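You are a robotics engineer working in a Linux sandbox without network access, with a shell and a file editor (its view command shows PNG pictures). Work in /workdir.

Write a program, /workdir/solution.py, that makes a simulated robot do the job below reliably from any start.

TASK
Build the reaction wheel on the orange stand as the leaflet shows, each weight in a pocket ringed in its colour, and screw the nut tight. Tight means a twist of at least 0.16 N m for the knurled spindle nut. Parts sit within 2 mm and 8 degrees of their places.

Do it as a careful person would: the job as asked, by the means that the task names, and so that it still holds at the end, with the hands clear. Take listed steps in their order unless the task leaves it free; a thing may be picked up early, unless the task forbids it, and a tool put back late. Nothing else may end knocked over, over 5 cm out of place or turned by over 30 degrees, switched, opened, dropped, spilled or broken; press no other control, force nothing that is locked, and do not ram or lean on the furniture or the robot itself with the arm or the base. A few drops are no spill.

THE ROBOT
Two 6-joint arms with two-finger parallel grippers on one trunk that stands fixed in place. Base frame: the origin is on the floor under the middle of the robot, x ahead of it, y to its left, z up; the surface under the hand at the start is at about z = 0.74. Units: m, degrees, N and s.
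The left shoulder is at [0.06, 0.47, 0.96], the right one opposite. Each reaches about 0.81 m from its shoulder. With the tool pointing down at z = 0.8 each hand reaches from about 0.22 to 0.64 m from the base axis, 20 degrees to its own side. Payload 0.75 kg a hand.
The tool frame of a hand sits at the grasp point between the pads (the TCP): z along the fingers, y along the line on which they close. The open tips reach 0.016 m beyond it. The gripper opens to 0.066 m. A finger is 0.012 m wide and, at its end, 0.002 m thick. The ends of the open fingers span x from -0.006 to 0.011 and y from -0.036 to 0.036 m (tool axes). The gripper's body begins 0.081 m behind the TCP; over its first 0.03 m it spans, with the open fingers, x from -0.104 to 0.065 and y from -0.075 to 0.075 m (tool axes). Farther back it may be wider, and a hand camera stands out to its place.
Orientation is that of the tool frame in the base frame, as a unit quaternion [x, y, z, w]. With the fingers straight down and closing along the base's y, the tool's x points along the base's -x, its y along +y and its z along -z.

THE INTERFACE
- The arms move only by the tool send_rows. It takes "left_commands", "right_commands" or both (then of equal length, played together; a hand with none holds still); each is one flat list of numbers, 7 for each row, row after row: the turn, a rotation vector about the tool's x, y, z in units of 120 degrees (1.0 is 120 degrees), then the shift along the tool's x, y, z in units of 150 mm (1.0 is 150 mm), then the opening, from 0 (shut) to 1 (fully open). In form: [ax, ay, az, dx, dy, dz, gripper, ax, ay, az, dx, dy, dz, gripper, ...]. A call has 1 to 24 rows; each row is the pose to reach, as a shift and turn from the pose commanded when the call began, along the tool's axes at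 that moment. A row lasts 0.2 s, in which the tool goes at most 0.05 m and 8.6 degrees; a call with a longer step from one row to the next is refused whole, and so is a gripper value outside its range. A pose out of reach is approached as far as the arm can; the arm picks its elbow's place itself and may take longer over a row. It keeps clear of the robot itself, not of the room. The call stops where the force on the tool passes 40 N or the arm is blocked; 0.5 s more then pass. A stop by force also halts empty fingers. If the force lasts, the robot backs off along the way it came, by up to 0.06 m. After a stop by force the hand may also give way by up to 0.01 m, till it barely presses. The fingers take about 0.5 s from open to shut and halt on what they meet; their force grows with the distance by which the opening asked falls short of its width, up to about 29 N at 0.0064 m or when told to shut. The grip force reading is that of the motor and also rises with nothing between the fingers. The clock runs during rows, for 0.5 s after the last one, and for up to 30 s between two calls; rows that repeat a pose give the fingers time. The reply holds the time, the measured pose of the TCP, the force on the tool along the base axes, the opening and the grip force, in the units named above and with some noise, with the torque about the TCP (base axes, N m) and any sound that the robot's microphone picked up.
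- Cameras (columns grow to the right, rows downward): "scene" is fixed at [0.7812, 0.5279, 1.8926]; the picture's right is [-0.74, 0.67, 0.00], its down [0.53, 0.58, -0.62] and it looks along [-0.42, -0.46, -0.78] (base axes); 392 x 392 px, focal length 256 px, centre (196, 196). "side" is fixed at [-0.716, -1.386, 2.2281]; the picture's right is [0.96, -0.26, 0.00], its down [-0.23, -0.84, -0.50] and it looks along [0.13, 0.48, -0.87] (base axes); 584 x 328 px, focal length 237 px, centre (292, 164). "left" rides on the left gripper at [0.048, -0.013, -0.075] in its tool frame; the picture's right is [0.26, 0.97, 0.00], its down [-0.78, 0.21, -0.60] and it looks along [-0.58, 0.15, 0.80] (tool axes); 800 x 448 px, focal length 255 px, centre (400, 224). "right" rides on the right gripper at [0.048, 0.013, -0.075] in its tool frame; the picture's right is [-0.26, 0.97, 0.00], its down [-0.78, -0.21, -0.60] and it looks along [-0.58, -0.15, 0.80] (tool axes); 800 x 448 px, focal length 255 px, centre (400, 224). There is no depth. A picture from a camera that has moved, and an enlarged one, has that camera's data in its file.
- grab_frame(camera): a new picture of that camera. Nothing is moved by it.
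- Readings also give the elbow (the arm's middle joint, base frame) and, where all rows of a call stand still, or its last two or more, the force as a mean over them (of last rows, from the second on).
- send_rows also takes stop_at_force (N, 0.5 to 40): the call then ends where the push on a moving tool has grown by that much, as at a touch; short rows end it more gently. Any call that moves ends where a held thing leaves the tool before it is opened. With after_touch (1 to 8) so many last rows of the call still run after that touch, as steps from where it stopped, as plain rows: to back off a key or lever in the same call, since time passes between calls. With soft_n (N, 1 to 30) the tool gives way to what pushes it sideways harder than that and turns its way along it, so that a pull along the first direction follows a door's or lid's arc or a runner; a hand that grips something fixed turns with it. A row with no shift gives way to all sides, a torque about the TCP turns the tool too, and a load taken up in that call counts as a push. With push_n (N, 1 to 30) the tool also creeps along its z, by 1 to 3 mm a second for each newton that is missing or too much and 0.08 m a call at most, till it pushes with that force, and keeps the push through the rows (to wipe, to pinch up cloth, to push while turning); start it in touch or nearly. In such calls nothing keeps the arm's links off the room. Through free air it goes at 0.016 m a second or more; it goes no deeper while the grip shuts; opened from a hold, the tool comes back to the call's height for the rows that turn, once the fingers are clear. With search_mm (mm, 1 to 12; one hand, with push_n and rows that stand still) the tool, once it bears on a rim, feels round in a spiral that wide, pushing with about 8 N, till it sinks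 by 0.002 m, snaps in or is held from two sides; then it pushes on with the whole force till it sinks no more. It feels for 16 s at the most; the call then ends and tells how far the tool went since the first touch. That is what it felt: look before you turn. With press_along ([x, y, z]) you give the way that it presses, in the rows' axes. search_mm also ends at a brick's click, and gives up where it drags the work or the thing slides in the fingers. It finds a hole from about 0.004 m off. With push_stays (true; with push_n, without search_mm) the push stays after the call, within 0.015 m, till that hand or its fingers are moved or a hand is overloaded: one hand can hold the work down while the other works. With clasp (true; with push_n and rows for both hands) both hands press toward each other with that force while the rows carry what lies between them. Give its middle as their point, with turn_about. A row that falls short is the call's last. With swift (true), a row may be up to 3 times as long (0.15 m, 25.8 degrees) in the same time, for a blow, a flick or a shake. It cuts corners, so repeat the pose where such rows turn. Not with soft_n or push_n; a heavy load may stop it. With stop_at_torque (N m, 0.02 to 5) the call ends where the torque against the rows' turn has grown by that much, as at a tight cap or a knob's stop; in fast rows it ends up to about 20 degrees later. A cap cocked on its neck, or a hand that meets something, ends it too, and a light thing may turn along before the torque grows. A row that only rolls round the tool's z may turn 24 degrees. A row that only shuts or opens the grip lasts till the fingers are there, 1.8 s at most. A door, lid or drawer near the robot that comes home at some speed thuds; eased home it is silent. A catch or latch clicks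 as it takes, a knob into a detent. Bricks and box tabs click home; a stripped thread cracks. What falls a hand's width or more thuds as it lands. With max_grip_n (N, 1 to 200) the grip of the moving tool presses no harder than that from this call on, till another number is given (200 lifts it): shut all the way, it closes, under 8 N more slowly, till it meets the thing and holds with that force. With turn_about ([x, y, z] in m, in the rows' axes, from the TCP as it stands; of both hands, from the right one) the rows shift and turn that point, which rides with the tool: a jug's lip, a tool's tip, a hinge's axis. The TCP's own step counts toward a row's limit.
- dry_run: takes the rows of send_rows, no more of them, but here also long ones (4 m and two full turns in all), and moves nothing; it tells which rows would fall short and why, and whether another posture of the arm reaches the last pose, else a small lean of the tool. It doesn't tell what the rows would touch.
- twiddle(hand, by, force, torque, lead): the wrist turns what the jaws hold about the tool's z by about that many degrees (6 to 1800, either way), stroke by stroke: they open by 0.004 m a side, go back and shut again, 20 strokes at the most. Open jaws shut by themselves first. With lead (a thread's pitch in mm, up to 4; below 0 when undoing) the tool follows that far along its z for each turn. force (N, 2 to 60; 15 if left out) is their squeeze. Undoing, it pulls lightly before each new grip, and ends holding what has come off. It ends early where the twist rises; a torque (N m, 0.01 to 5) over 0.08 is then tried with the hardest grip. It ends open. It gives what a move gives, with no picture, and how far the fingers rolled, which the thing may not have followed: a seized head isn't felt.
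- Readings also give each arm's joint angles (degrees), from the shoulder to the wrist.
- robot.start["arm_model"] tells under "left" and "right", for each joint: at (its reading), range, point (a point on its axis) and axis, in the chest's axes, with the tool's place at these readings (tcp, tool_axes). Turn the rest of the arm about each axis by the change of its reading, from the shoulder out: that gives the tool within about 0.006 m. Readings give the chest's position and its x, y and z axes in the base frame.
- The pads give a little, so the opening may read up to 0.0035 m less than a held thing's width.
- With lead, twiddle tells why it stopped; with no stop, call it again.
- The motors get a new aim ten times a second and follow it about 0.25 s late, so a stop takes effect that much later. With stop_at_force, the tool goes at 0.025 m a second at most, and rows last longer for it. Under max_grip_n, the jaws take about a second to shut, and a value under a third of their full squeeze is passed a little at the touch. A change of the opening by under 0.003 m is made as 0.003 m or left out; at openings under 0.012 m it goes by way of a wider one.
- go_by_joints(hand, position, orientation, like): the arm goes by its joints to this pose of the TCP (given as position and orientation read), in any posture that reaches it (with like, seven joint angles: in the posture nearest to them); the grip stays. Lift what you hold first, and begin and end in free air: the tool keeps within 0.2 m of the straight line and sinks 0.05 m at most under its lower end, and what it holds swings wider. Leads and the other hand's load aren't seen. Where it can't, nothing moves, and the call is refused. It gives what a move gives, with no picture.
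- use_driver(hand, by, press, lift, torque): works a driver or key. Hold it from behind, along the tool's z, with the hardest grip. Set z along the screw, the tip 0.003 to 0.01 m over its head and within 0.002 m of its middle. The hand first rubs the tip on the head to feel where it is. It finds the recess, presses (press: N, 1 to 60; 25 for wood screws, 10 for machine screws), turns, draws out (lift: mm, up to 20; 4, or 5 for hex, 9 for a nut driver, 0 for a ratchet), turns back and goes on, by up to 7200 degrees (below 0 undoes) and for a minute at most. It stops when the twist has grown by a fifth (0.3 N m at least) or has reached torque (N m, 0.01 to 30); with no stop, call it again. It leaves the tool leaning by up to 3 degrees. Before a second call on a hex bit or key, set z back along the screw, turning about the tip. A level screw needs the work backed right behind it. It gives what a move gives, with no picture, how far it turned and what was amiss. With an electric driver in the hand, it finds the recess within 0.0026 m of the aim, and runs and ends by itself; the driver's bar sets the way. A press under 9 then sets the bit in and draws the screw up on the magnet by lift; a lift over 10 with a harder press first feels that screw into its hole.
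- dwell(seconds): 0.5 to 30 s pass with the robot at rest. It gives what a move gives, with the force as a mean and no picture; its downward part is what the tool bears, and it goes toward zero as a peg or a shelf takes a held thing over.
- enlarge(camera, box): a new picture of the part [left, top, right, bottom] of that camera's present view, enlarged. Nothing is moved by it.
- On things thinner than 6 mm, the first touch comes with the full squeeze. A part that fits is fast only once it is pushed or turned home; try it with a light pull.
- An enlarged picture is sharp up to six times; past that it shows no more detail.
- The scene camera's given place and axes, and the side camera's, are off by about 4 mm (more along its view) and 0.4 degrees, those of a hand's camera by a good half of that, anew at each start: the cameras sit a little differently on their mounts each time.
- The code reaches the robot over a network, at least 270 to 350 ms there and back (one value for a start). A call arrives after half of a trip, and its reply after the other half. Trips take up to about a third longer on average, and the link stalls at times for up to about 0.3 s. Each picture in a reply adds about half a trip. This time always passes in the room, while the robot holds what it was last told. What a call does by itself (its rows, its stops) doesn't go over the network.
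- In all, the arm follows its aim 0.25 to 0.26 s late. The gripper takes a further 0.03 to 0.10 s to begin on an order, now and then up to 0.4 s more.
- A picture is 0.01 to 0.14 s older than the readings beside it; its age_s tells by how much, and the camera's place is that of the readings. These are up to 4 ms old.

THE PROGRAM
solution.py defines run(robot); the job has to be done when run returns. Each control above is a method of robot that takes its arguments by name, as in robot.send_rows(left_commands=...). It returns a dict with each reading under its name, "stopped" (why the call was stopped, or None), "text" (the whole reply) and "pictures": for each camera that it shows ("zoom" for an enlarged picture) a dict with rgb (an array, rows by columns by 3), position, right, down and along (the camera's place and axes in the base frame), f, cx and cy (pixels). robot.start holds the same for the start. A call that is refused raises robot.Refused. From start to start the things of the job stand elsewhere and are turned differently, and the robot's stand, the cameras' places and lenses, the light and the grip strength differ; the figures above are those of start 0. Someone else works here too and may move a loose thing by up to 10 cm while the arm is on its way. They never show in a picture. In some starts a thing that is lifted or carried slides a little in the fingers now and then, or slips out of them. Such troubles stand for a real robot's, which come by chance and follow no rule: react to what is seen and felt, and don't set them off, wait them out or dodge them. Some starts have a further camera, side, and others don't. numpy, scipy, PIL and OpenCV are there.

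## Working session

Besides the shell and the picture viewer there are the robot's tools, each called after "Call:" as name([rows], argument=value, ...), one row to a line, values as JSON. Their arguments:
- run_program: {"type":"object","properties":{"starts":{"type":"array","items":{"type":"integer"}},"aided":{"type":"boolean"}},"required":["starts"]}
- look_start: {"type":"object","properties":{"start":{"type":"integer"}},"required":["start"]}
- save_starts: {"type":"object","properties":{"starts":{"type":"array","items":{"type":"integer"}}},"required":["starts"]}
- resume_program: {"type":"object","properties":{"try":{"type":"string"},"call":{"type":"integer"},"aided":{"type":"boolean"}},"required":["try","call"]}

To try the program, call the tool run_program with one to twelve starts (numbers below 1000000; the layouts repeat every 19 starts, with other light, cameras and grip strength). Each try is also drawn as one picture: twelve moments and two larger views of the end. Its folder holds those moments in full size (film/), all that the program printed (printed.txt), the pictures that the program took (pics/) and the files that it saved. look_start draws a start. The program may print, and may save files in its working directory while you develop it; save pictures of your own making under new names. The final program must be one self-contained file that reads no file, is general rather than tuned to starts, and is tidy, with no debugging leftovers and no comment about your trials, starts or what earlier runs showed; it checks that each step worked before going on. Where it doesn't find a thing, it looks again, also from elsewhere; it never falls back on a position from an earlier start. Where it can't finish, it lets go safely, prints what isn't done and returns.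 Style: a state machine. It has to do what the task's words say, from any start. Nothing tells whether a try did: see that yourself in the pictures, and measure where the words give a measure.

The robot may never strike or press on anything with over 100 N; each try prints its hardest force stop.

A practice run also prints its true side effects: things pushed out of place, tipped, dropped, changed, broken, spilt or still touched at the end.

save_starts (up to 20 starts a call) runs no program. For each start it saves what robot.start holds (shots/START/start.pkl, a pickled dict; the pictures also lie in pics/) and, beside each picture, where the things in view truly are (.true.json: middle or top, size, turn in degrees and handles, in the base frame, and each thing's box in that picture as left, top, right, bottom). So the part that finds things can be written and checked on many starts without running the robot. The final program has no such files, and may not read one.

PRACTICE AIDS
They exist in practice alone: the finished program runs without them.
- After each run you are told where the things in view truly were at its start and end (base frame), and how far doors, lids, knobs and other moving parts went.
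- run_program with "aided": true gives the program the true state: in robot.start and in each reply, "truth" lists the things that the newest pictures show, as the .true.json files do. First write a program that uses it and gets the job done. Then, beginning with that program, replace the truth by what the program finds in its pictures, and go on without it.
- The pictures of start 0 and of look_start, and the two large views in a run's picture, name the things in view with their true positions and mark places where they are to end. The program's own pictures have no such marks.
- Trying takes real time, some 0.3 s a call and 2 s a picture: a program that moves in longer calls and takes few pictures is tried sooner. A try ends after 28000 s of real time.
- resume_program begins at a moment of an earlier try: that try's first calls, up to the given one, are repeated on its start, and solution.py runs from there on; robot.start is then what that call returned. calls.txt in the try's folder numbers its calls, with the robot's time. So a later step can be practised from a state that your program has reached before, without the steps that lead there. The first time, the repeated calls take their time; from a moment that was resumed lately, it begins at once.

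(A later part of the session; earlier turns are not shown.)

```bash
cd /workdir && wc -l src/*.py && cat src/a_core.py && cat build.py
```

```text
   129 src/a_core.py
   272 src/b_vision.py
   234 src/c_arm.py
   215 src/d_bench.py
   100 src/e_plan.py
   512 src/f_job.py
    32 src/x1.py
    15 src/x10.py
    18 src/x11.py
    21 src/x12.py
    26 src/x13.py
    15 src/x2.py
    51 src/x3.py
    54 src/x4.py
    23 src/x5.py
    27 src/x6.py
    28 src/x7.py
    50 src/x8.py
    18 src/x9.py
    40 src/x_exp.py
    51 src/y_arm.py
    82 src/z_dev.py
  2013 total
import copy
import enum
import itertools
import math
from collections import Counter, namedtuple

import cv2
import numpy as np
from scipy.optimize import least_squares
from scipy.spatial.transform import Rotation

MM = 0.001
DEG = math.pi / 180
TABLE = 0.74
X, Y, Z = np.eye(3)


# ---------------------------------------------------------------- poses

def turn(vector):
    """Rotation matrix of a rotation vector."""
    return cv2.Rodrigues(np.asarray(vector, float))[0]


def turn_of(matrix):
    """Rotation vector of a rotation matrix."""
    return Rotation.from_matrix(matrix).as_rotvec()


def pose(position=(0, 0, 0), rotation=np.eye(3)):
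    T = np.eye(4)
    T[:3, :3] = rotation
    T[:3, 3] = position
    return T


def inv(T):
    return pose(-T[:3, 3] @ T[:3, :3], T[:3, :3].T)


def step(twist):
    """Pose of a small motion given as (rotation vector, shift)."""
    return pose(twist[3:], turn(twist[:3]))


def step_between(A, B):
    """The motion from pose A to pose B, in the axes of A."""
    D = inv(A) @ B
    return np.r_[turn_of(D[:3, :3]), D[:3, 3]]


def apply(T, points):
    return points @ T[:3, :3].T + T[:3, 3]


def shifted(T, shift):
    return pose(T[:3, 3] + shift, T[:3, :3])


def raised(T, height):
    """Pose T, lifted to at least this height over the table."""
    return shifted(T, max(0.0, TABLE + height - T[2, 3]) * Z)


def upright(T):
    """Pose T, turned the shortest way until its z points up."""
    return pose(T[:3, 3], Rotation.align_vectors([Z], [T[:3, 2]])[0].as_matrix() @ T[:3, :3])


def tilt_of(T):
    return math.acos(min(T[2, 2], 1.0))


def norm(v):
    return np.linalg.norm(v, axis=-1)


def wrap(angle, period=2 * math.pi):
    return (angle + period / 2) % period - period / 2


# ---------------------------------------------------------------- arm geometry

SHOULDER = {'left': np.array([0.06, 0.47, 0.96]), 'right': np.array([0.06, -0.47, 0.96])}
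UPPER_ARM, ELBOW_OFFSET, FOREARM, HAND = 0.3, 0.05955, 0.3, 0.1998
LINKS = np.array([[0, 0, 0], [0, 0, 0], [ELBOW_OFFSET, 0, UPPER_ARM], [0, 0, FOREARM], [0, 0, 0], [0, 0, HAND]])
AXES = np.array([Z, Y, Y, Z, Y, Z])
FINGERS_DOWN = np.diag([-1.0, 1.0, -1.0])


def forward(q):
    """Tool pose relative to the shoulder, with the joints' axes and places."""
    R, p, axes, places = np.eye(3), np.zeros(3), [], []
    for link, axis, angle in zip(LINKS, AXES, q):
        p = p + R @ link
        axes.append(R @ axis)
        places.append(p)
        R = R @ turn(axis * angle)
    return pose(p, R), np.array(axes), np.array(places)


def inverse(T):
    """Joint angles (elbow up, wrist bent down) for a tool pose relative to the shoulder."""
    wrist = T[:3, 3] - HAND * T[:3, 2]
    upper, lean = math.hypot(ELBOW_OFFSET, UPPER_ARM), math.atan2(ELBOW_OFFSET, UPPER_ARM)
    bend = math.acos(np.clip((wrist @ wrist - upper ** 2 - FOREARM ** 2) / (2 * upper * FOREARM), -1, 1))
    base = math.atan2(wrist[1], wrist[0])
    shoulder = (math.atan2(norm(wrist[:2]), wrist[2]) - lean
                - math.atan2(FOREARM * math.sin(bend), upper + FOREARM * math.cos(bend)))
    M = (turn(Z * base) @ turn(Y * (shoulder + bend + lean))).T @ T[:3, :3]
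    return np.array([base, shoulder, bend + lean, math.atan2(M[1, 2], M[0, 2]),
                     math.acos(np.clip(M[2, 2], -1, 1)), math.atan2(M[2, 1], -M[2, 0])])


def route(start, goal, count):
    """Joint angles that take the tool along a straight line, turning as the joints would."""
    origin, end = forward(start)[0][:3, 3], forward(goal)[0][:3, 3]
    return [inverse(pose(origin + share * (end - origin), forward(start + share * (goal - start))[0][:3, :3]))
            for share in np.arange(1, count + 1) / count]


def bearing(side, point):
    d = np.asarray(point)[:2] - SHOULDER[side][:2]
    return math.atan2(d[1], d[0])


def aimed(side, point, lean=0.0, roll=0.0):
    """Tool axes at a point: fingers down, leaning away from the shoulder, then turned about the vertical."""
    return turn(Z * (bearing(side, point) + roll)) @ turn(-Y * lean) @ FINGERS_DOWN
# build.py [final] | build.py dev [stop-expression] [run-folder call]
import sys,pickle,re
src=''.join(open(f'/workdir/src/{f}.py').read() for f in ('a_core','b_vision','c_arm','d_bench','e_plan','f_job'))
if sys.argv[1]=='final':
    src=''.join(l for l in src.splitlines(True) if not l.rstrip().endswith('#dev'))
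else:
    stop=sys.argv[2] if len(sys.argv)>2 else 'False';res=None
    if len(sys.argv)>3:res=pickle.dumps(pickle.load(open(f'/workdir/runs/{sys.argv[3]}/snaps.pkl','rb'))[int(sys.argv[4])])
    src+=f'\nSTOP=lambda job,state:{stop}\nRESUME={res!r}\nFROM={int(sys.argv[4]) if res else 0}\n'+open('/workdir/src/z_dev.py').read()
import os
if os.environ.get('X'):src+=open('/workdir/src/'+os.environ['X']+'.py').read()
open('/workdir/solution.py','w').write(src);compile(src,'solution.py','exec');print(len(src.splitlines()),'lines')
```

```bash
cd /workdir && cat src/b_vision.py
```

```text
# ---------------------------------------------------------------- shapes

# How the picture changes across an edge, from outside to inside (ANY: in whatever way).
ANY, LIGHT, DARK, WARM = np.array([[0, 0, 0], [.58, .58, .58], [-.58, -.58, -.58], [.82, -.41, -.41]])
WHOLE, NEAR, FAR = 0, 1, -1

# Sizes in mm. A finger's corners are x, y from the pad outward, z.
PLATE = np.array([55.0, 65.0, 10.0])
BLADE = np.array([[8, 0, 16], [8, 2.5, 16], [-1.3, 0, 16], [-1.3, 2.5, 16], [19.5, 0, -38], [19.5, 25.5, -38],
                  [-26, 6, -56], [-26, 24, -56]])
KNUCKLE = np.array([[x, y, z] for x, z in ((22, -42), (28, -49), (27, -62), (19, -70), (-15, -70), (-15, -55))
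                    for y in (3, 23)])


def ring_of(count, start=0.0):
    angles = start + np.arange(count) * 2 * math.pi / count
    return np.c_[np.cos(angles), np.sin(angles), np.zeros(count)]


POCKETS = 37 * MM * ring_of(8)


def circle(eye, radius, height, cue=ANY, half=WHOLE, at=(0, 0), count=32):
    """Edge points of a level circle (sizes in mm), with their tangents, outward directions and cues."""
    out = ring_of(count, 0.1)
    points = (np.array([at[0], at[1], height]) + radius * out) * MM
    facing = ((eye - points) * out).sum(1) / norm(eye - points)
    keep = facing * half > 0.02 if half else np.ones(count, bool)
    return np.c_[points, np.cross(Z, out), out, np.tile(cue, (count, 1))][keep]


def line(start, end, out, cue, count):
    points = np.linspace(start, end, count) * MM
    along = (points[-1] - points[0]) / norm(points[-1] - points[0])
    return np.c_[points, np.tile(np.r_[along, out, cue], (count, 1))]


def flanks(eye, radius, low, high, cue=ANY, count=5):
    """The two straight outlines of an upright cylinder."""
    distance = norm(eye[:2]) / MM
    if distance < 2 * radius:
        return np.zeros((0, 12))
    outs = [turn(Z * sign * math.acos(radius / distance)) @ np.r_[eye[:2] / MM / distance, 0] for sign in (1, -1)]
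    return np.vstack([line(radius * out + low * Z, radius * out + high * Z, out, cue, count) for out in outs])


def stand_edges(eye):
    edges = [circle(eye, 25, 38, -WARM, FAR), flanks(eye, 25, 26, 35, -WARM, 3)]
    for out in ring_of(4):
        middle, along = out * PLATE, np.cross(Z, out) * PLATE * 0.9
        level = 0 if (eye / MM - middle) @ out > 0 else PLATE[2] - 0.4
        edges.append(line(middle - along + level * Z, middle + along + level * Z, out, WARM, 24))
    return edges + [circle(eye, 3.4, 11, -WARM, FAR, (48 * a, 58 * b), 10) for a in (1, -1) for b in (1, -1)]


def spacer_edges(eye):
    return [circle(eye, 13, 9.7, half=FAR), circle(eye, 13, 0.3, half=NEAR), flanks(eye, 13, 2, 8, count=3),
            circle(eye, 6.5, 10, half=NEAR, count=20)]


def wheel_edges(eye):
    rings = [circle(eye, radius, 12, cue, at=pocket / MM, count=14)
             for pocket in POCKETS for radius, cue in ((10.4, LIGHT), (7.4, DARK))]
    return rings + [circle(eye, 49.8, 11.7, DARK, FAR), circle(eye, 49.8, 0.3, DARK, NEAR)]


def cap_edges(eye):
    face = [circle(eye, 6.2, 20)] if eye[2] > 20 * MM else []
    return face + [circle(eye, 7, 19.2, half=NEAR), flanks(eye, 7, 11, 17, count=3)]


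def weight_edges(eye):
    face = [circle(eye, 6.2, 0)] if eye[2] < 0 else []
    return face + cap_edges(eye) + [circle(eye, 7, 0.8, half=NEAR), flanks(eye, 7, 3, 9, count=3)]


def disc_edges(eye):
    return [circle(eye, 39, 3, count=64), circle(eye, 12.85, 12.9, count=20), circle(eye, 13, 3, half=NEAR, count=16)]


def nut_edges(eye):
    return [circle(eye, 14.72, 15, count=48), circle(eye, 14.72, 4.1, half=NEAR, count=48),
            flanks(eye, 15, 6, 13, count=3), circle(eye, 4.33, 15, count=20)]


def fingertip_edges(eye):
    """Outline of the tips of the open fingers, in the tool's frame."""
    return [line(np.multiply(start, [1, sign, 1]), np.multiply(end, [1, sign, 1]), out, DARK, 8)
            for sign in (1, -1) for start, end, out in (([7.4, 33.05, 15.7], [0, 32.95, 15.45], Z),
                                                        ([-2.6, 33.4, 11.7], [-10.4, 35.55, -10.25], -X),
                                                        ([9.1, 37, 12.6], [14, 47.05, -11.2], X))]


def fingers(gap):
    """The corners of the blades and knuckles of both fingers, in the tool's frame."""
    return [(piece * MM + gap / 2 * Y) * [1, sign, 1] for piece in (BLADE, KNUCKLE) for sign in (1, -1)]


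# ---------------------------------------------------------------- pictures

class View:
    """A picture with the pose of its camera and a mask of what the fingers leave free."""

    def __init__(self, picture, camera, balance=1.0):
        self.rgb = picture['rgb'].astype(np.float32) * np.float32(balance)
        self.f, self.middle = picture['f'], np.array([picture['cx'], picture['cy']])
        self.camera, self.blurs = camera, {}
        self.free = np.zeros(self.rgb.shape[:2], np.float32)
        self.free[2:-2, 2:-2] = 1

    def project(self, points):
        local = (points - self.camera[:3, 3]) @ self.camera[:3, :3]
        return self.middle + self.f * local[..., :2] / np.maximum(local[..., 2:], 0.005)

    def scale(self, point):
        """Pixels per metre at a point."""
        return self.f / max((point - self.camera[:3, 3]) @ self.camera[:3, 2], 0.02)

    def point_at(self, pixel, height):
        """The point that a pixel shows at some height over the table."""
        ray = self.camera[:3, :3] @ np.r_[(pixel - self.middle) / self.f, 1]
        return self.camera[:3, 3] + ray * (TABLE + height - self.camera[2, 3]) / min(ray[2], -0.01)

    def hide(self, points):
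        hull = cv2.convexHull(np.clip(self.project(points), -5000, 5000).astype(np.int32))
        cv2.fillConvexPoly(self.free, hull, 0)

    def hide_fingers(self, tool, gap):
        for corners in fingers(gap):
            self.hide(apply(tool, np.vstack([corners + 0.8 * MM * d for d in (X, -X, Y, -Y, Z)])))

    def sample(self, image, pixels):
        grid = (pixels.reshape(-1, pixels.shape[-2], 2) - 0.5).astype(np.float32)
        values = cv2.remap(image, grid[..., 0], grid[..., 1], cv2.INTER_LINEAR)
        return values.reshape(pixels.shape[:-1] + image.shape[2:])

    def sees(self, points):
        return self.sample(self.free, self.project(points)) > 0.99

    def blurred(self, pixels):
        if pixels not in self.blurs:
            self.blurs[pixels] = cv2.GaussianBlur(self.rgb, (0, 0), pixels)
        return self.blurs[pixels]

    def copy(self, rgb=None):
        """The same view with a mask of its own, or with other pixels."""
        other = copy.copy(self)
        other.free = self.free.copy()
        if rgb is not None:
            other.rgb, other.blurs = rgb, {}
        return other


def outline(view, shape, T):
    """Points, tangents and cues of a shape's edges; the tangents run clockwise round it in the picture."""
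    eye = apply(inv(T), view.camera[:3, 3])
    points, tangents, outward, cues = np.split(np.vstack(shape(eye)), 4, axis=1)
    return points, tangents * np.sign((np.cross(tangents, outward) * (eye - points)).sum(1))[:, None], cues


def trace(view, points, tangents):
    """Pixels of edge points with their outward normals."""
    pixels = view.project(points)
    along = view.project(points + 0.1 * MM * tangents) - pixels
    return pixels, np.stack([along[..., 1], -along[..., 0]], -1) / (norm(along)[..., None] + 1e-9)


def contrast(change, cues):
    return np.where(cues.any(-1), (change * cues).sum(-1), norm(change))


def match_scores(view, shape, poses, spacing):
    """How well the edges of a shape suit the picture at each of many poses, which lie about `spacing` apart."""
    poses = np.array(poses)
    middle = poses[len(poses) // 2]
    points, tangents, cues = outline(view, shape, middle)
    blur = max(round(0.5 * spacing * view.scale(middle[:3, 3]), 1), 0.7)
    image, axes = view.blurred(blur), poses[:, :3, :3].transpose(0, 2, 1)
    pixels, normals = trace(view, points @ axes + poses[:, None, :3, 3], tangents @ axes)
    strength = contrast(view.sample(image, pixels - blur * normals) - view.sample(image, pixels + blur * normals), cues)
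    free = view.sample(view.free, pixels)
    return (free * strength / (np.abs(strength) + 25)).sum(1) / (free.sum(1) + 0.2 * len(points))


def best_match(view, shape, poses, spacing):
    return poses[np.argmax(match_scores(view, shape, poses, spacing))]


Fit = namedtuple('Fit', 'pose quality seen information')


def fit(view, shape, T, freedom, reach):
    """Lays a shape on the picture's edges, which lie within `reach` of pose T.

    `freedom` is how far it may turn and shift in its own axes. The quality is the share of its visible
    outline that lies on an edge.
    """
    start, scale = T, view.scale(T[:3, 3])
    grain = max(1.0, 0.12 * MM * scale)
    image = view.blurred(round(0.6 * grain, 1))
    prior = 1 / np.maximum(freedom, 1e-6) ** 2
    for span in np.geomspace(max(reach * scale, 2 * grain), 2 * grain, 4):
        points, tangents, cues = outline(view, shape, T)
        pixels, normals = trace(view, apply(T, points), tangents @ T[:3, :3].T)
        offsets = np.arange(-span - 1.5 * grain, span + 1.6 * grain, grain / 2)
        across = pixels[:, None] + offsets[:, None] * normals[:, None]
        profile = sum(view.sample(image, across + k * grain * normals[:, None, ::-1] * [1, -1]) for k in (-1, 0, 1)) / 3
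        strength, offsets = contrast(profile[:, :-4] - profile[:, 4:], cues[:, None]), offsets[2:-2]
        before, here, after = strength[:, :-2], strength[:, 1:-1], strength[:, 2:]
        merit = (np.where((here >= before) & (here >= after) & (here > 7), here / (np.abs(here) + 30), 0)
                 * np.exp(-(offsets[1:-1] / span) ** 2))
        index = np.arange(len(points)), merit.argmax(1)
        bend = np.minimum(before - 2 * here + after, -1e-6)[index]
        found = pixels + normals * (offsets[1:-1][index[1]] + grain / 4 * (before - after)[index] / bend)[:, None]
        visible = view.sample(view.free, pixels) > 0.99
        usable = visible & (merit[index] > 0)
        for _ in range(4):
            miss, *nudged = [((view.project(apply(T @ step(d), points)) - found) * normals).sum(1)
                             for d in np.vstack([np.zeros(6), 1e-6 * np.eye(6)])]
            slopes = (np.array(nudged) - miss) / 1e-6
            weighted = slopes * usable / (1 + (4 * miss / span) ** 2) / (0.7 * grain) ** 2
            information = weighted @ slopes.T
            T = T @ step(-np.linalg.solve(information + np.diag(prior), weighted @ miss + prior * step_between(start, T)))
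    agreeing = usable & (np.abs(miss) < max(0.8, 0.3 * MM * scale))
    return Fit(T, agreeing.sum() / max(visible.sum(), 8), visible.mean(), information)


def shifts(T, reach, spacing, axes=(X, Y)):
    """Poses on a grid round T, shifted along its own axes."""
    steps = np.arange(-round(reach / spacing), round(reach / spacing) + 1) * spacing
    return [T @ pose(np.array(amounts) @ np.array(axes)) for amounts in itertools.product(steps, repeat=len(axes))]


def leeway(tilt=0.0, spin=0.0, across=0.0, rise=0.0):
    """Freedom for a fit, from degrees and mm."""
    return np.array([tilt * DEG, tilt * DEG, spin * DEG, across * MM, across * MM, rise * MM])


# ---------------------------------------------------------------- colours

MAT, RED, ORANGE, YELLOW, GREEN, BLUE, GREY, BLACK = range(8)
HUES = np.array([178, 0, -40, -72, -150, 135]) * DEG
MAT_COLOUR = np.array([0.59, 1.0, 0.98])


def white_balance(picture):
    """Gains that give the table's mat, the commonest cool colour in a picture, its true hue."""
    pixels = picture['rgb'][::4, ::4].reshape(-1, 3).astype(float)
    cool = pixels[(pixels[:, 1] > 1.25 * pixels[:, 0]) & (pixels[:, 2] > 0.7 * pixels[:, 1]) & (pixels[:, 1] > 50)]
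    return MAT_COLOUR / np.median(cool / cool[:, 1:2], axis=0) if len(cool) > 100 else np.ones(3)


def colours(view):
    """The colour of each pixel, by name."""
    rgb = view.blurred(0.7)
    log = np.log(rgb + 3)
    chroma = log[..., 0] - log[..., 1] + 1j * (log[..., 2] - log[..., 1])
    names = np.abs(wrap(np.angle(chroma)[..., None] - HUES)).argmin(-1).astype(np.uint8)
    names[np.abs(chroma) < 0.25] = GREY
    light = rgb.max(-1)
    usual = np.percentile(light[view.free > 0], 60)
    names[light < np.where(names == GREY, 0.6, 0.3) * usual] = BLACK
    return names


def colours_at(view, names, points):
    """The colours that points have in the picture; -1 where they are out of sight."""
    pixels = view.project(points).astype(int)
    column, row = (np.clip(pixels[..., k], 0, names.shape[1 - k] - 1) for k in (0, 1))
    return np.where(view.free[row, column] > 0, names[row, column].astype(int), -1)
```

```bash
cd /workdir && cat src/c_arm.py
```

```text
# ---------------------------------------------------------------- one arm with its camera

OPEN = 0.066
FEEL = 4.0
PITCH, ROLL = np.eye(6)[[1, 5]]
# The soft joints come to rest short of their command: by LAG when sinking, the shoulder by CLIMB more when rising.
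LAG, CLIMB = np.array([0, 0.2, 0.2, -0.1, -0.3, 0.1]) * DEG, -1.7 * DEG
# The joints that steer in fine motion, and how far a command must lead them before they move.
STEER, FRICTION, TRIM = [0, 4], np.array([0.1, 0.2]) * DEG, np.array([0.6, 1.3]) * DEG
BRAKE, LAST_BIT = 0.5 * DEG, 7 * MM
# How far the true arm may be from the read one: in its joints, at its foot and at its hand.
DOUBT = np.r_[0.02, 0.015, 0.015, 0.04, 0.03, 0.05, leeway(0.5, 0.1, 3, 5), leeway(0.3, 0.3, 1, 1)]


class Slipped(Exception):
    """The part has left the fingers."""


class Blocked(Exception):
    """The arm could not follow its rows."""


def camera_of(picture):
    axes = np.array([picture['right'], picture['down'], picture['along']]).T
    return pose(picture['position'], Rotation.from_matrix(axes).as_matrix())


class Arm:
    """Keeps track of the joint angles commanded, and of how the true arm differs from its readings."""

    def __init__(self, robot, side):
        self.robot, self.side, self.reading = robot, side, robot.start
        picture = robot.start['pictures'][side]
        self.given_mount = self.mount = inv(self.read_pose) @ camera_of(picture)
        self.balance = white_balance(picture)
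        self.errors, self.sightings = np.zeros(len(DOUBT)), []
        self.lag, self.command = LAG.copy(), self.joints + LAG
        self.opening, self.holding, self.held = OPEN, None, None

    def read(self, name):
        return np.array(self.reading[f'{self.side}_{name}'])

    @property
    def read_pose(self):
        return pose(self.read('position'), Rotation.from_quat(self.read('orientation')).as_matrix())

    @property
    def joints(self):
        return inverse(shifted(self.read_pose, -SHOULDER[self.side]))

    @property
    def pose(self):
        return self.pose_at(self.joints)

    @property
    def push(self):
        """Upward force on the tool, with the joints' friction in it."""
        return self.read('ft_force')[2]

    def pose_at(self, joints, errors=None):
        """The true pose of the tool at these readings."""
        errors = self.errors if errors is None else errors
        return shifted(step(errors[6:12]) @ forward(joints + errors[:6])[0] @ step(errors[12:]), SHOULDER[self.side])

    def joints_for(self, T):
        own = inv(step(self.errors[6:12])) @ shifted(T, -SHOULDER[self.side]) @ inv(step(self.errors[12:]))
        return inverse(own) - self.errors[:6]

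    def ease(self, T):
        """How far the elbow stays from being stretched at pose T; negative if the arm cannot go there."""
        q = self.joints_for(T) / DEG
        fits = abs(q[0]) < 150 and -60 < q[1] < 98 and q[2] < 165 and 14 < q[4] < 118 and max(abs(q[[3, 5]])) < 165
        return (q[2] - 28) * DEG if fits else -1.0

    def play(self, path, opening=None, **options):
        """Runs through a list of joint commands."""
        self.opening = self.opening if opening is None else opening
        for first in range(0, len(path), 20):
            origin, rows = forward(self.command)[0], []
            for joints in path[first:first + 20]:
                move = step_between(origin, forward(joints)[0])
                rows += [*move[:3] / (120 * DEG), *move[3:] / 0.15, min(self.opening / OPEN, 1.0)]
            self.reading = self.robot.send_rows(**{f'{self.side}_commands': [float(v) for v in rows]}, **options)
            self.command = self.joints + self.lag if self.reading['stopped'] else joints
            if self.holding and not self.grips(self.holding):
                raise Slipped
            if self.reading['stopped']:
                raise Blocked(self.reading['stopped'])

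    def grips(self, kind):
        return -4 * MM < self.read('finger_gap') - kind.width < 2 * MM

    def set_fingers(self, opening, **options):
        if opening:
            self.holding = None
        self.play([self.command] * 4, opening, **options)

    def move(self, T, pace=0.03, opening=None):
        """Goes straight to a pose, `pace` metres a row."""
        start, goal = self.command - self.lag, self.joints_for(T)
        climb = PITCH * CLIMB * (goal[1] < self.joints[1] - 0.5 * DEG)
        for count in itertools.count(max(1, math.ceil(norm(T[:3, 3] - self.pose_at(start)[:3, 3]) / pace))):
            path = [q + self.lag + climb * min(1, (k + 1) / 3) for k, q in enumerate(route(start, goal, count))]
            path.append(goal + self.lag + climb)
            poses = [forward(q)[0] for q in [self.command] + path]
            steps = np.array([step_between(*pair) for pair in zip(poses, poses[1:])])
            if norm(steps[:, :3]).max() < 7.5 * DEG and norm(steps[:, 3:]).max() < 0.047:
                return self.play(path, opening)

    def look(self, point=None, size=0.0):
        """A picture from the hand, enlarged round a point so that it shows `size` metres from top to bottom."""
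        if point is None:
            picture = self.robot.grab_frame(camera=self.side)['pictures'][self.side]
        else:
            whole = View(self.robot.start['pictures'][self.side], self.pose @ self.mount)
            frame = np.array(whole.free.shape[::-1])
            box = frame * np.clip(size * whole.scale(point) / frame[1], 1 / 6, 1)
            corner = np.clip(whole.project(point) - box / 2, 0, frame - box)
            edges = [int(round(v)) for v in (*corner, *(corner + box))]
            picture = self.robot.enlarge(camera=self.side, box=edges)['pictures']['zoom']
        axes = (camera_of(picture) @ inv(self.given_mount))[:3, :3]
        joints = inverse(pose(self.read('position') - SHOULDER[self.side], axes))
        tool = self.pose_at(joints)
        view = View(picture, tool @ self.mount, self.balance)
        view.joints, view.tool = joints, tool
        view.hide_fingers(tool, self.holding.width + 2 * MM if self.holding else self.read('finger_gap'))
        return view

    def find_mount(self):
        """Places the camera on the hand by where it sees the tips of the open fingers."""
        view = self.look(apply(self.pose, 0.008 * Z), 0.055)
        view.free[2:-2, 2:-2] = 1
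        rough = best_match(view, fingertip_edges, shifts(view.tool, 7.5 * MM, 1.5 * MM, (X, Y, Z)), 1.5 * MM)
        tips = fit(view, fingertip_edges, rough, leeway(0, 0, 5, 5), 1.5 * MM)
        if tips.quality > 0.7:
            self.mount = inv(tips.pose) @ view.camera
        return tips.quality > 0.7

    def calibrate(self, view, sighting, stand, stand_known):
        """Adds a sighting of the stand and solves for the arm's errors; returns the stand's pose."""
        spread = np.linalg.inv(sighting.information + np.eye(6)) + np.diag(leeway(0.08, 0.08, 0.25, 0.25) ** 2)
        self.sightings.append((view.joints, inv(view.tool) @ sighting.pose, np.linalg.cholesky(np.linalg.inv(spread)).T))
        doubt = np.r_[DOUBT, 0.1, 0.02, 0.02]
        if stand_known:
            doubt[9:11], doubt[18:] = 0.02, 1e-6

        def misses(x):
            moved = stand @ step(np.r_[0, 0, x[18:], 0])
            return np.concatenate([weight @ step_between(self.pose_at(joints, x[:18]) @ seen, moved)
                                   for joints, seen, weight in self.sightings] + [x / doubt])

        x = least_squares(misses, np.r_[self.errors, 0, 0, 0], loss='soft_l1', f_scale=2, x_scale=doubt, max_nfev=20).x
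        self.errors = x[:18]
        return stand @ step(np.r_[0, 0, x[18:], 0])


class Servo:
    """Fine motion of one point of the tool: the shoulder lowers it, the base and the wrist steer it sideways.

    It begins by sinking onto pose T in free air, to learn the shoulder's lag there.
    """

    def __init__(self, arm, T, point):
        arm.move(T, 0.006)
        arm.lag[1] = (arm.command - arm.joints)[1]
        self.arm, self.axes, self.point = arm, T[:3, :3], point
        self.level, self.free_pushes, self.trim = self.place[2], [arm.push], np.zeros(2)

    @property
    def place(self):
        return apply(self.arm.pose, self.point)

    @property
    def load(self):
        """The force with which the point bears on something."""
        return self.arm.push - np.median(self.free_pushes)

    @property
    def sways(self):
        """How each joint moves the point."""
        T, axes, places = forward(self.arm.joints)
        return np.cross(axes, apply(T, self.point) - places)

    def miss(self, target):
        """The sideways error that would be left after the shoulder alone had made the last bit of the way down."""
        drop, arc = np.clip(self.place[2] - target[2], 0, LAST_BIT), self.sways[1]
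        return (target - self.place + drop * arc / arc[2])[:2]

    def joints_at(self, target, height):
        return self.arm.joints_for(pose(np.r_[target[:2], height] - self.axes @ self.point, self.axes))

    def nudge(self, target, sink, gain=0.3, sweep=0.0, wiggle=0.0):
        """One small step toward a target, with the shoulder commanded lower by `sink`, or held if that is None.

        The steering joints are trimmed by `gain` and helped over their friction. The wrist then swings the
        point through a spiral of radius `sweep`, and rolls to and fro by `wiggle`.
        """
        self.level -= sink or 0.0
        height = np.clip(self.place[2], self.level - LAST_BIT, self.level + LAST_BIT)
        command = self.joints_at(target, np.clip(target[2], height - LAST_BIT, height))
        command[1] = self.joints_at(target, self.level)[1] - BRAKE * (sink is None)
        sways = self.sways[:, :2]
        wanted = np.linalg.solve(sways[STEER].T, self.miss(target))
        wanted *= np.abs(wanted) * norm(sways[STEER]) > 0.35 * MM
        self.trim = np.clip(self.trim + gain * wanted, -TRIM, TRIM)
        command[STEER] += self.trim + FRICTION * np.sign(wanted)
        path = [command + self.arm.lag]
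        if sweep or wiggle:
            for phase in np.arange(1, 17) / 16 * math.pi:
                swing = sweep * math.sin(phase) * np.array([math.cos(5 * phase), math.sin(5 * phase)])
                path.append(path[0] + np.r_[0, 0, 0, np.linalg.solve(sways[3:5].T, swing), wiggle * math.sin(2 * phase)])
        self.arm.play(path)
        dev.step(self, target, sink, gain, sweep)  #dev

    def lower(self, target, tolerance):
        """Lowers the point onto a target, or till something bears it; it waits wherever it is out of line."""
        waits = 0
        for _ in range(40):
            above = self.place[2] - target[2]
            if above < 0.8 * MM or self.load > 3.5:
                break
            if norm(self.miss(target)) > tolerance + 0.3 * max(0.0, above - LAST_BIT) + 0.03 * MM * waits:
                waits += 1
                self.nudge(target, None)
            else:
                self.nudge(target, np.clip(0.7 * above, 1.5 * MM, 3.5 * MM))
                if self.load < 2.5:
                    self.free_pushes.append(self.arm.push)

    def press(self, target, **options):
        """One step down, or up, toward bearing lightly on whatever is below."""
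        self.nudge(target, np.clip(0.7 * MM * (FEEL - self.load), -2 * MM, 3 * MM), 0.3 * (self.load < 2), **options)
```

```bash
cd /workdir && cat src/d_bench.py src/e_plan.py
```

```text
# ---------------------------------------------------------------- the parts, and finding them

# rim: radii between which its top shows `colour`; width: where it is gripped; tips: height of the finger tips then.
Kind = namedtuple('Kind', 'name colour shape radius height rim face width tips reversible', defaults=[False])
STAND = Kind('stand', ORANGE, stand_edges, 0.085, 0.095, (0.030, 0.052), 0.010, 0, 0)
SPACER = Kind('spacer', BLUE, spacer_edges, 0.013, 0.010, (0.008, 0.012), 0.010, 0.026, 0.002, True)
WHEEL = Kind('wheel', BLACK, wheel_edges, 0.050, 0.023, (0.010, 0.047), 0.012, 0.026, 0.0135)
DISC = Kind('clamp disc', GREY, disc_edges, 0.039, 0.013, (0.014, 0.036), 0.003, 0.026, 0.005)
NUT = Kind('nut', GREEN, nut_edges, 0.015, 0.015, (0.006, 0.013), 0.015, 0.030, 0.004)
WEIGHTS = {colour: Kind(f'{name} weight', colour, weight_edges, 0.007, 0.020, (0, 0.0045), 0.020, 0.014, 0.011, True)
           for colour, name in ((RED, 'red'), (GREY, 'steel'), (YELLOW, 'brass'))}
RINGS = (YELLOW, GREY, RED, GREY) * 2
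KINDS = [WHEEL, DISC, NUT, SPACER, *WEIGHTS.values()]

CELL = 1.5 * MM
GRID = np.stack(np.meshgrid(np.arange(0.18, 0.82, CELL), np.arange(-0.42, 0.58, CELL), [TABLE], indexing='ij'), -1)[:, :, 0]


def round_share(mask, inner, outer):
    """For each cell, the share of a ring round it that the mask covers."""
    steps = np.arange(-math.ceil(outer / CELL), math.ceil(outer / CELL) + 1) * CELL
    radii = np.hypot(*np.meshgrid(steps, steps))
    ring = ((radii >= inner) & (radii <= outer)).astype(np.float32)
    return cv2.filter2D(mask.astype(np.float32), -1, ring / ring.sum(), borderType=cv2.BORDER_CONSTANT)


def spots(plan, kind):
    """The places in a colour plan of the table that look like a kind of thing, the likeliest first."""
    inside = round_share(plan == kind.colour, *kind.rim)
    around = round_share(plan == MAT, kind.radius + 4 * MM, kind.radius + 14 * MM)
    alone = round_share(plan == kind.colour, kind.radius + 2 * MM, kind.radius + 8 * MM) < 0.36
    score = (inside + around) * (inside > (0.45 if kind.radius >= WHEEL.radius else 0.65)) * (around > 0.3) * alone
    places = []
    while score.max() > 0 and len(places) < 8:
        places.append(GRID[np.unravel_index(score.argmax(), score.shape)])
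        score[norm(GRID - places[-1]) < kind.radius + 12 * MM] = 0
    return places


def spun(poses, angles):
    return [T @ pose(rotation=turn(Z * angle * DEG)) for T in poses for angle in angles]


def measure(view, kind, T, reach, freedom, angles=(0,), names=None):
    """Finds a thing within `reach` of pose T, or turned from it by one of the angles; first by colour, if named."""
    spacing = max(reach / 5, 0.5 * MM)
    guide = view if names is None else view.copy(np.dstack([names == kind.colour] * 3) * np.float32(60))
    T = best_match(guide, kind.shape, spun(shifts(T, reach, spacing), angles), spacing)
    return fit(view, kind.shape, T, freedom, max(1.5 * spacing, 1.2 * MM))


def measure_tumbled(view, kind, point):
    """Finds a part that lies anyhow, at any height up to the spindle's tip, about on the line of sight to a point."""
    eye, size = view.camera[:3, 3], math.hypot(kind.radius, kind.height / 2)
    spacing, sight = size / 6, (point - eye) / norm(point - eye)
    far, near = ((TABLE + height - eye[2]) / sight[2] for height in (0.004, TIP + 0.005))
    across = Rotation.align_vectors([sight], [Z])[0].as_matrix()
    middles = np.array([T[:3, 3] for distance in np.geomspace(near, far, 7)
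                        for T in shifts(pose(eye + distance * sight, across), 3 * spacing, spacing)])
    options = []
    for tilt in np.arange(0, 121 if kind.reversible else 61, 15) * DEG:
        for heading in np.linspace(0, 2 * math.pi, max(1, round(24 * math.sin(tilt))), endpoint=False):
            for spin in range(0, 45, 9) if kind is WHEEL else (0,):
                axes = turn(Z * heading) @ turn(Y * tilt) @ turn(Z * spin * DEG)
                if axes[:, 2] @ sight < 0.1:
                    poses = np.tile(pose(rotation=axes), (len(middles), 1, 1))
                    poses[:, :3, 3] = middles - kind.height / 2 * axes[:, 2]
                    scores = match_scores(view, kind.shape, poses, spacing)
                    options.append((scores.max(), poses[scores.argmax()]))
    freedom, sightings = leeway(15, 10 * (kind is WHEEL), 20, 20), []
    for _, T in sorted(options, key=lambda option: -option[0])[:12]:
        rough = fit(view, kind.shape, T, freedom, 1.5 * spacing)
        sightings.append(fit(view, kind.shape, rough.pose, freedom, 1 * MM))
    return max(sightings, key=lambda each: each.quality * min(each.seen, 0.8))


def ring_colours(view, names, T):
    """The colour of each ring of a wheel at pose T; None where it cannot be told."""
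    seen = colours_at(view, names, apply(T, POCKETS[:, None] + 8.9 * MM * ring_of(24) + WHEEL.face * Z))
    votes = np.array([(seen == RED).sum(1), (seen == GREY).sum(1), np.isin(seen, (YELLOW, ORANGE)).sum(1)])
    return [(RED, GREY, YELLOW)[v.argmax()] if v.max() >= 6 else None for v in votes.T]


def yellow_first(view, names, T):
    """The wheel's pose with x through the yellow pockets, which is along its slotted bore."""
    rings = ring_colours(view, names, T)
    marks = [sum(rings[(first + k) % 8] == colour for k, colour in enumerate(RINGS))
             for first in range(4)]
    return T @ pose(rotation=turn(Z * np.argmax(marks) * 45 * DEG)) if max(marks) >= 4 else None


def find_parts(view, names):
    """The loose parts that stand on the table in a picture, as (kind, pose)."""
    found, plans = [], {}
    for kind in KINDS:
        if kind.face not in plans:
            plans[kind.face] = colours_at(view, names, GRID + kind.face * Z)
        for place in spots(plans[kind.face], kind):
            taken = any(norm(T[:3, 3] - place) < other.radius + kind.radius for other, T in found)
            if taken or norm(place - view.camera[:3, 3]) > 0.45:
                continue
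            if kind is WHEEL:
                seen = measure(view, kind, pose(place), 10 * MM, leeway(0, 10, 5, 0), range(0, 45, 5))
                T = yellow_first(view, names, seen.pose)
            else:
                seen = measure(view, kind, pose(place), 10 * MM, leeway(0, 0, 5, 0), names=names)
                T = seen.pose
            if T is not None and seen.quality > 0.6 and seen.seen > 0.7:
                found.append((kind, T))
    return found


class Part:
    def __init__(self, kind, T):
        self.kind, self.pose = kind, T

    @property
    def place(self):
        return self.pose[:3, 3]

    def corners(self, margin=0.0):
        """Points round its foot and its top."""
        rim = (self.kind.radius + margin) * ring_of(16)
        return apply(self.pose, np.vstack([rim, rim + (self.kind.height + margin) * Z]))


# ---------------------------------------------------------------- the bench

# Heights on the stand: the spindle's tip, and the seats of the parts.
TIP, SEAT = 0.095, {'spacer': 0.044, 'wheel': 0.054, 'clamp disc': 0.077, 'nut': 0.0905}
POCKET_FLOOR = 0.003
BODY = np.array(list(itertools.product(np.linspace(-0.104, 0.065, 12), np.linspace(-0.075, 0.075, 11), [-0.081])))


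def hand_points(opening):
    """Points on the fingers and under the gripper's body, with the room that each of them needs."""
    blades = [a + share * (b - a) for corners in fingers(opening)[:2] for a, b in itertools.product(corners[:4], corners)
              for share in (0, 0.06, 0.12, 0.25, 0.45, 0.7, 1)]
    points = np.vstack([np.unique(np.round(blades, 3), axis=0), *fingers(opening)[2:], BODY])
    return points, np.interp(-points[:, 2], [-0.005, 0.081], [2 * MM, 8 * MM])


class Bench:
    """What is known of the table: the stand, the parts on it, the loose parts and the bare mat between them."""

    def __init__(self, stand):
        self.stand, self.mounted, self.loose = stand, [], []
        self.bare = np.zeros(GRID.shape[:2], bool)
        self.clutter = np.zeros(GRID.shape[:2])

    def on_spindle(self, height):
        return self.stand[:3, 3] + height * Z

    def note(self, view):
        """Brings the knowledge up to date with a picture."""
        names = colours(view)
        view.hide(Part(WHEEL, pose(self.on_spindle(0.057))).corners(1 * MM) if len(self.mounted) > 1
                  else Part(NUT, pose(self.on_spindle(0.040))).corners(8 * MM))
        found = [Part(*each) for each in find_parts(view, names)]

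        def superseded(part):
            top = apply(part.pose, part.kind.rim[1] * ring_of(12) + part.kind.face * Z)
            return ((colours_at(view, names, top[None]) == MAT).mean() > 0.9
                    or any(norm(new.place - part.place) < new.kind.radius + part.kind.radius for new in found))

        self.loose = [part for part in self.loose if not superseded(part)] + found
        self.bare |= (colours_at(view, names, GRID) == MAT) & (norm(GRID - view.camera[:3, 3]) < 0.6)
        for place, radius in [(self.on_spindle(0), STAND.radius)] + [(part.place, part.kind.radius) for part in found]:
            self.bare |= norm(GRID - place) < radius + 0.012
        # Whatever else covers the mat, such as the leaflet, is taken for a steep hill.
        self.clutter = 1.8 * CELL * cv2.distanceTransform((~self.bare).astype(np.uint8), cv2.DIST_L2, 3)

    def patches(self, view, kind):
        """Points where a picture shows a patch of a part's colour that nothing known accounts for, likeliest first."""
        names, view = colours(view), view.copy()
        for part in self.loose + [part for part in self.mounted if part.kind.colour == kind.colour]:
            view.hide(part.corners(1.5 * MM))
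        view.hide(np.vstack([self.on_spindle(height) + 6 * MM * ring_of(8) for height in (0.077 if self.mounted[1:] else 0.044, TIP)]))
        width = max(2, round(4.5 * MM * view.scale(view.point_at(view.middle, 0.03))))
        mask = cv2.morphologyEx(np.uint8((names == kind.colour) * view.free), cv2.MORPH_OPEN,
                                cv2.getStructuringElement(cv2.MORPH_ELLIPSE, (width, width)))
        _, _, stats, pixels = cv2.connectedComponentsWithStats(mask)
        options = []
        for area, pixel in zip(stats[1:, cv2.CC_STAT_AREA], pixels[1:]):
            point = view.point_at(pixel, 0.03)
            oddness = abs(math.log(area / view.scale(point) ** 2 / (math.pi * (kind.radius ** 2 + kind.height ** 2 / 16))))
            if oddness < 1.8 and norm(point - view.camera[:3, 3]) < 0.33:
                options.append((oddness, point))
        return [point for _, point in sorted(options, key=lambda option: option[0])]

    def cells(self, points):
        return tuple(np.clip((points - GRID[0, 0])[:, :2] / CELL, 0, np.array(self.bare.shape) - 1).astype(int).T)

    def free_round(self, places):
        """The radius of bare, empty mat round each place."""
        to_clutter = CELL * cv2.distanceTransform(self.bare.astype(np.uint8), cv2.DIST_L2, 3)[self.cells(places)]
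        to_parts = [norm((places - part.place)[:, :2]) - part.kind.radius for part in self.loose]
        return np.min([to_clutter - 0.01, norm(places - self.on_spindle(0)) - STAND.radius, *to_parts], axis=0)

    def room(self, points, but=None, finished=False):
        """For each point, about how far it is from everything on the table, except one part."""
        stack = [(0.042, 0.040), (0.015, 0.044), (0.006, TIP)] + [(WHEEL.radius, 0.080), (0.015, 0.091)] * finished
        posts = [(self.on_spindle(0), radius, top) for radius, top in stack]
        for part in self.loose + self.mounted:
            if part is not but:
                posts += [(part.place, part.kind.radius, part.kind.face), (part.place, part.kind.width / 2, part.kind.height)]
        places, radii, tops = (np.array(column) for column in zip(*posts))
        offsets = points[:, None] - places
        to_posts = np.maximum(norm(offsets[..., :2]) - radii, offsets[..., 2] - tops).min(1)
        to_plate = (np.abs(apply(inv(self.stand), points)) - PLATE * MM).max(1)
        hill = self.clutter[self.cells(points)]
        to_hill = np.where(hill > 5 * MM, 0.5 * (points[:, 2] - TABLE - hill), 1.0)
        return np.min([to_posts, to_plate, to_hill], axis=0)


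# ---------------------------------------------------------------- planning grasps

PAD = np.array([0.0033, 0, 0.0115])
SPARE = 0.013
ROLLS = np.array([0, 20, -20, 40, -40, 60, -60, 80, -80]) * DEG
Plan = namedtuple('Plan', 'cost arm part held spot')


def hold(kind, lean, centred=False):
    """The pose of a part in a hand that leans by this much. A centred part is on the tool's own axis."""
    pad = PAD * [not centred, 1, 1]
    above_tips = (0.016 - pad[2]) * math.cos(lean) + (0.008 - pad[0]) * math.sin(lean)
    return pose(pad) @ inv(pose((kind.tips + above_tips) * Z, turn(-Y * lean) @ FINGERS_DOWN))


def facing(arm, place, roll=0.0):
    """An upright pose at a place, turned by `roll` from pointing away from the shoulder."""
    return pose(place, turn(Z * (bearing(arm.side, place) + roll)))


def strain(arm, T):
    """What it costs the arm to work at pose T and to come to it from above; infinite if it cannot."""
    ease = min(arm.ease(T), arm.ease(raised(T, 0.15)))
    return math.inf if ease < 0 else max(0.0, 12 - ease / DEG) + 0.05 * np.abs(arm.joints_for(T)[3::2]).sum() / DEG


class Planner:
    """Chooses which hand takes a part and how, and where a part that is out of the left hand's way is put down."""

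    def __init__(self, bench, left, right):
        self.bench, self.left, self.right = bench, left, right
        self.hands = {kind.name: hand_points(kind.width + SPARE) for kind in KINDS}

    def cost(self, arm, T, part, finished=False):
        """The cost of having the open hand round a part at tool pose T."""
        cost = strain(arm, T)
        if cost == math.inf:
            return cost
        points, needs = self.hands[part.kind.name]
        room = min((self.bench.room(apply(T, points), part, finished) - needs).min(),
                   apply(T, BODY)[:, 2].min() - TABLE - 8 * MM)
        return math.inf if room < 0 else cost + 2 * max(0.0, 6 - room / MM)

    def grasps(self, arm, part, leans, direct=False, finished=False):
        """The best grasp at each lean, as (cost, pose of the part in the hand)."""
        for lean in leans:
            held = hold(part.kind, lean * DEG, centred=direct and part.kind is NUT)
            tools = [facing(arm, part.place, roll) @ inv(held) for roll in ROLLS]
            options = [(self.cost(arm, T, part, finished), inv(T) @ part.pose) for T in tools]
            if direct and part.kind is WHEEL:
                options = [(cost + self.mounting(WHEEL, held, self.bench.on_spindle(SEAT['wheel']))[0], held)
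                           for cost, held in options]
            cost, held = min(options, key=lambda option: option[0])
            if cost < math.inf:
                yield cost + 0.3 * abs(lean - (15 if part.kind.shape is weight_edges else 0)), held

    def mounting(self, kind, held, place):
        """The best tool pose for setting a held part upright at a place on the stand, with its cost."""
        if kind is WHEEL:
            tools = [pose(place, self.bench.stand[:3, :3] @ turn(Z * yaw * DEG)) @ inv(held) for yaw in (90, -90)]
        else:
            tools = [facing(self.left, place, roll) @ inv(squared(held)) for roll in ROLLS[:5]]
        return min(((strain(self.left, T), T) for T in tools), key=lambda option: option[0])

    def direct(self, part, finished=False):
        """A plan to take a part with the left hand straight to the stand, or None."""
        leans = (0,) if part.kind is NUT else (10, 15, 20, 25) if part.kind.shape is weight_edges else (0, 5, 10, 15)
        plans = [Plan(cost, self.left, part, held, None) for cost, held in self.grasps(self.left, part, leans, True, finished)]
        return min(plans, key=lambda plan: plan.cost, default=None)

    def relay(self, part, finished=False):
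        """A plan to bring a part to where the left hand can take it, or None."""
        grasps = sorted(((cost, arm, held) for arm in (self.right, self.left)
                         for cost, held in self.grasps(arm, part, range(0, 56, 5), False, finished)), key=lambda grasp: grasp[0])
        for cost, arm, held in grasps[:8]:
            spot = self.spot(arm, part, held)
            if spot is not None:
                return Plan(100 + cost, arm, part, held, spot)
        return None

    def spot(self, arm, part, held):
        """A tool pose for putting a held part down on bare mat where the left hand can take it, or None."""
        places = GRID[::12, ::12].reshape(-1, 3)
        room = self.bench.free_round(places) - part.kind.radius
        reach = norm((places - SHOULDER['left'])[:, :2])
        costs = norm(places - part.place) + 6 * np.maximum(0, 0.04 - room) + 4 * np.maximum(0, reach - 0.56)
        usable = (room > 0.018) & (reach < 0.64) & (reach > 0.3)
        for place in places[usable][np.argsort(costs[usable])]:
            tools = [facing(arm, place, roll) @ inv(squared(held)) for roll in ROLLS[:5]]
            cost, T = min(((self.cost(arm, T, part), T) for T in tools), key=lambda option: option[0])
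            if cost < 15 and self.direct(Part(part.kind, T @ held), finished=True):
                return T
        return None


def squared(held):
    """The pose of a round part in the hand, turned about its axis until its y is along the fingers' closing."""
    return held @ pose(rotation=turn(Z * math.atan2(-held[1, 0], held[1, 1])))
```

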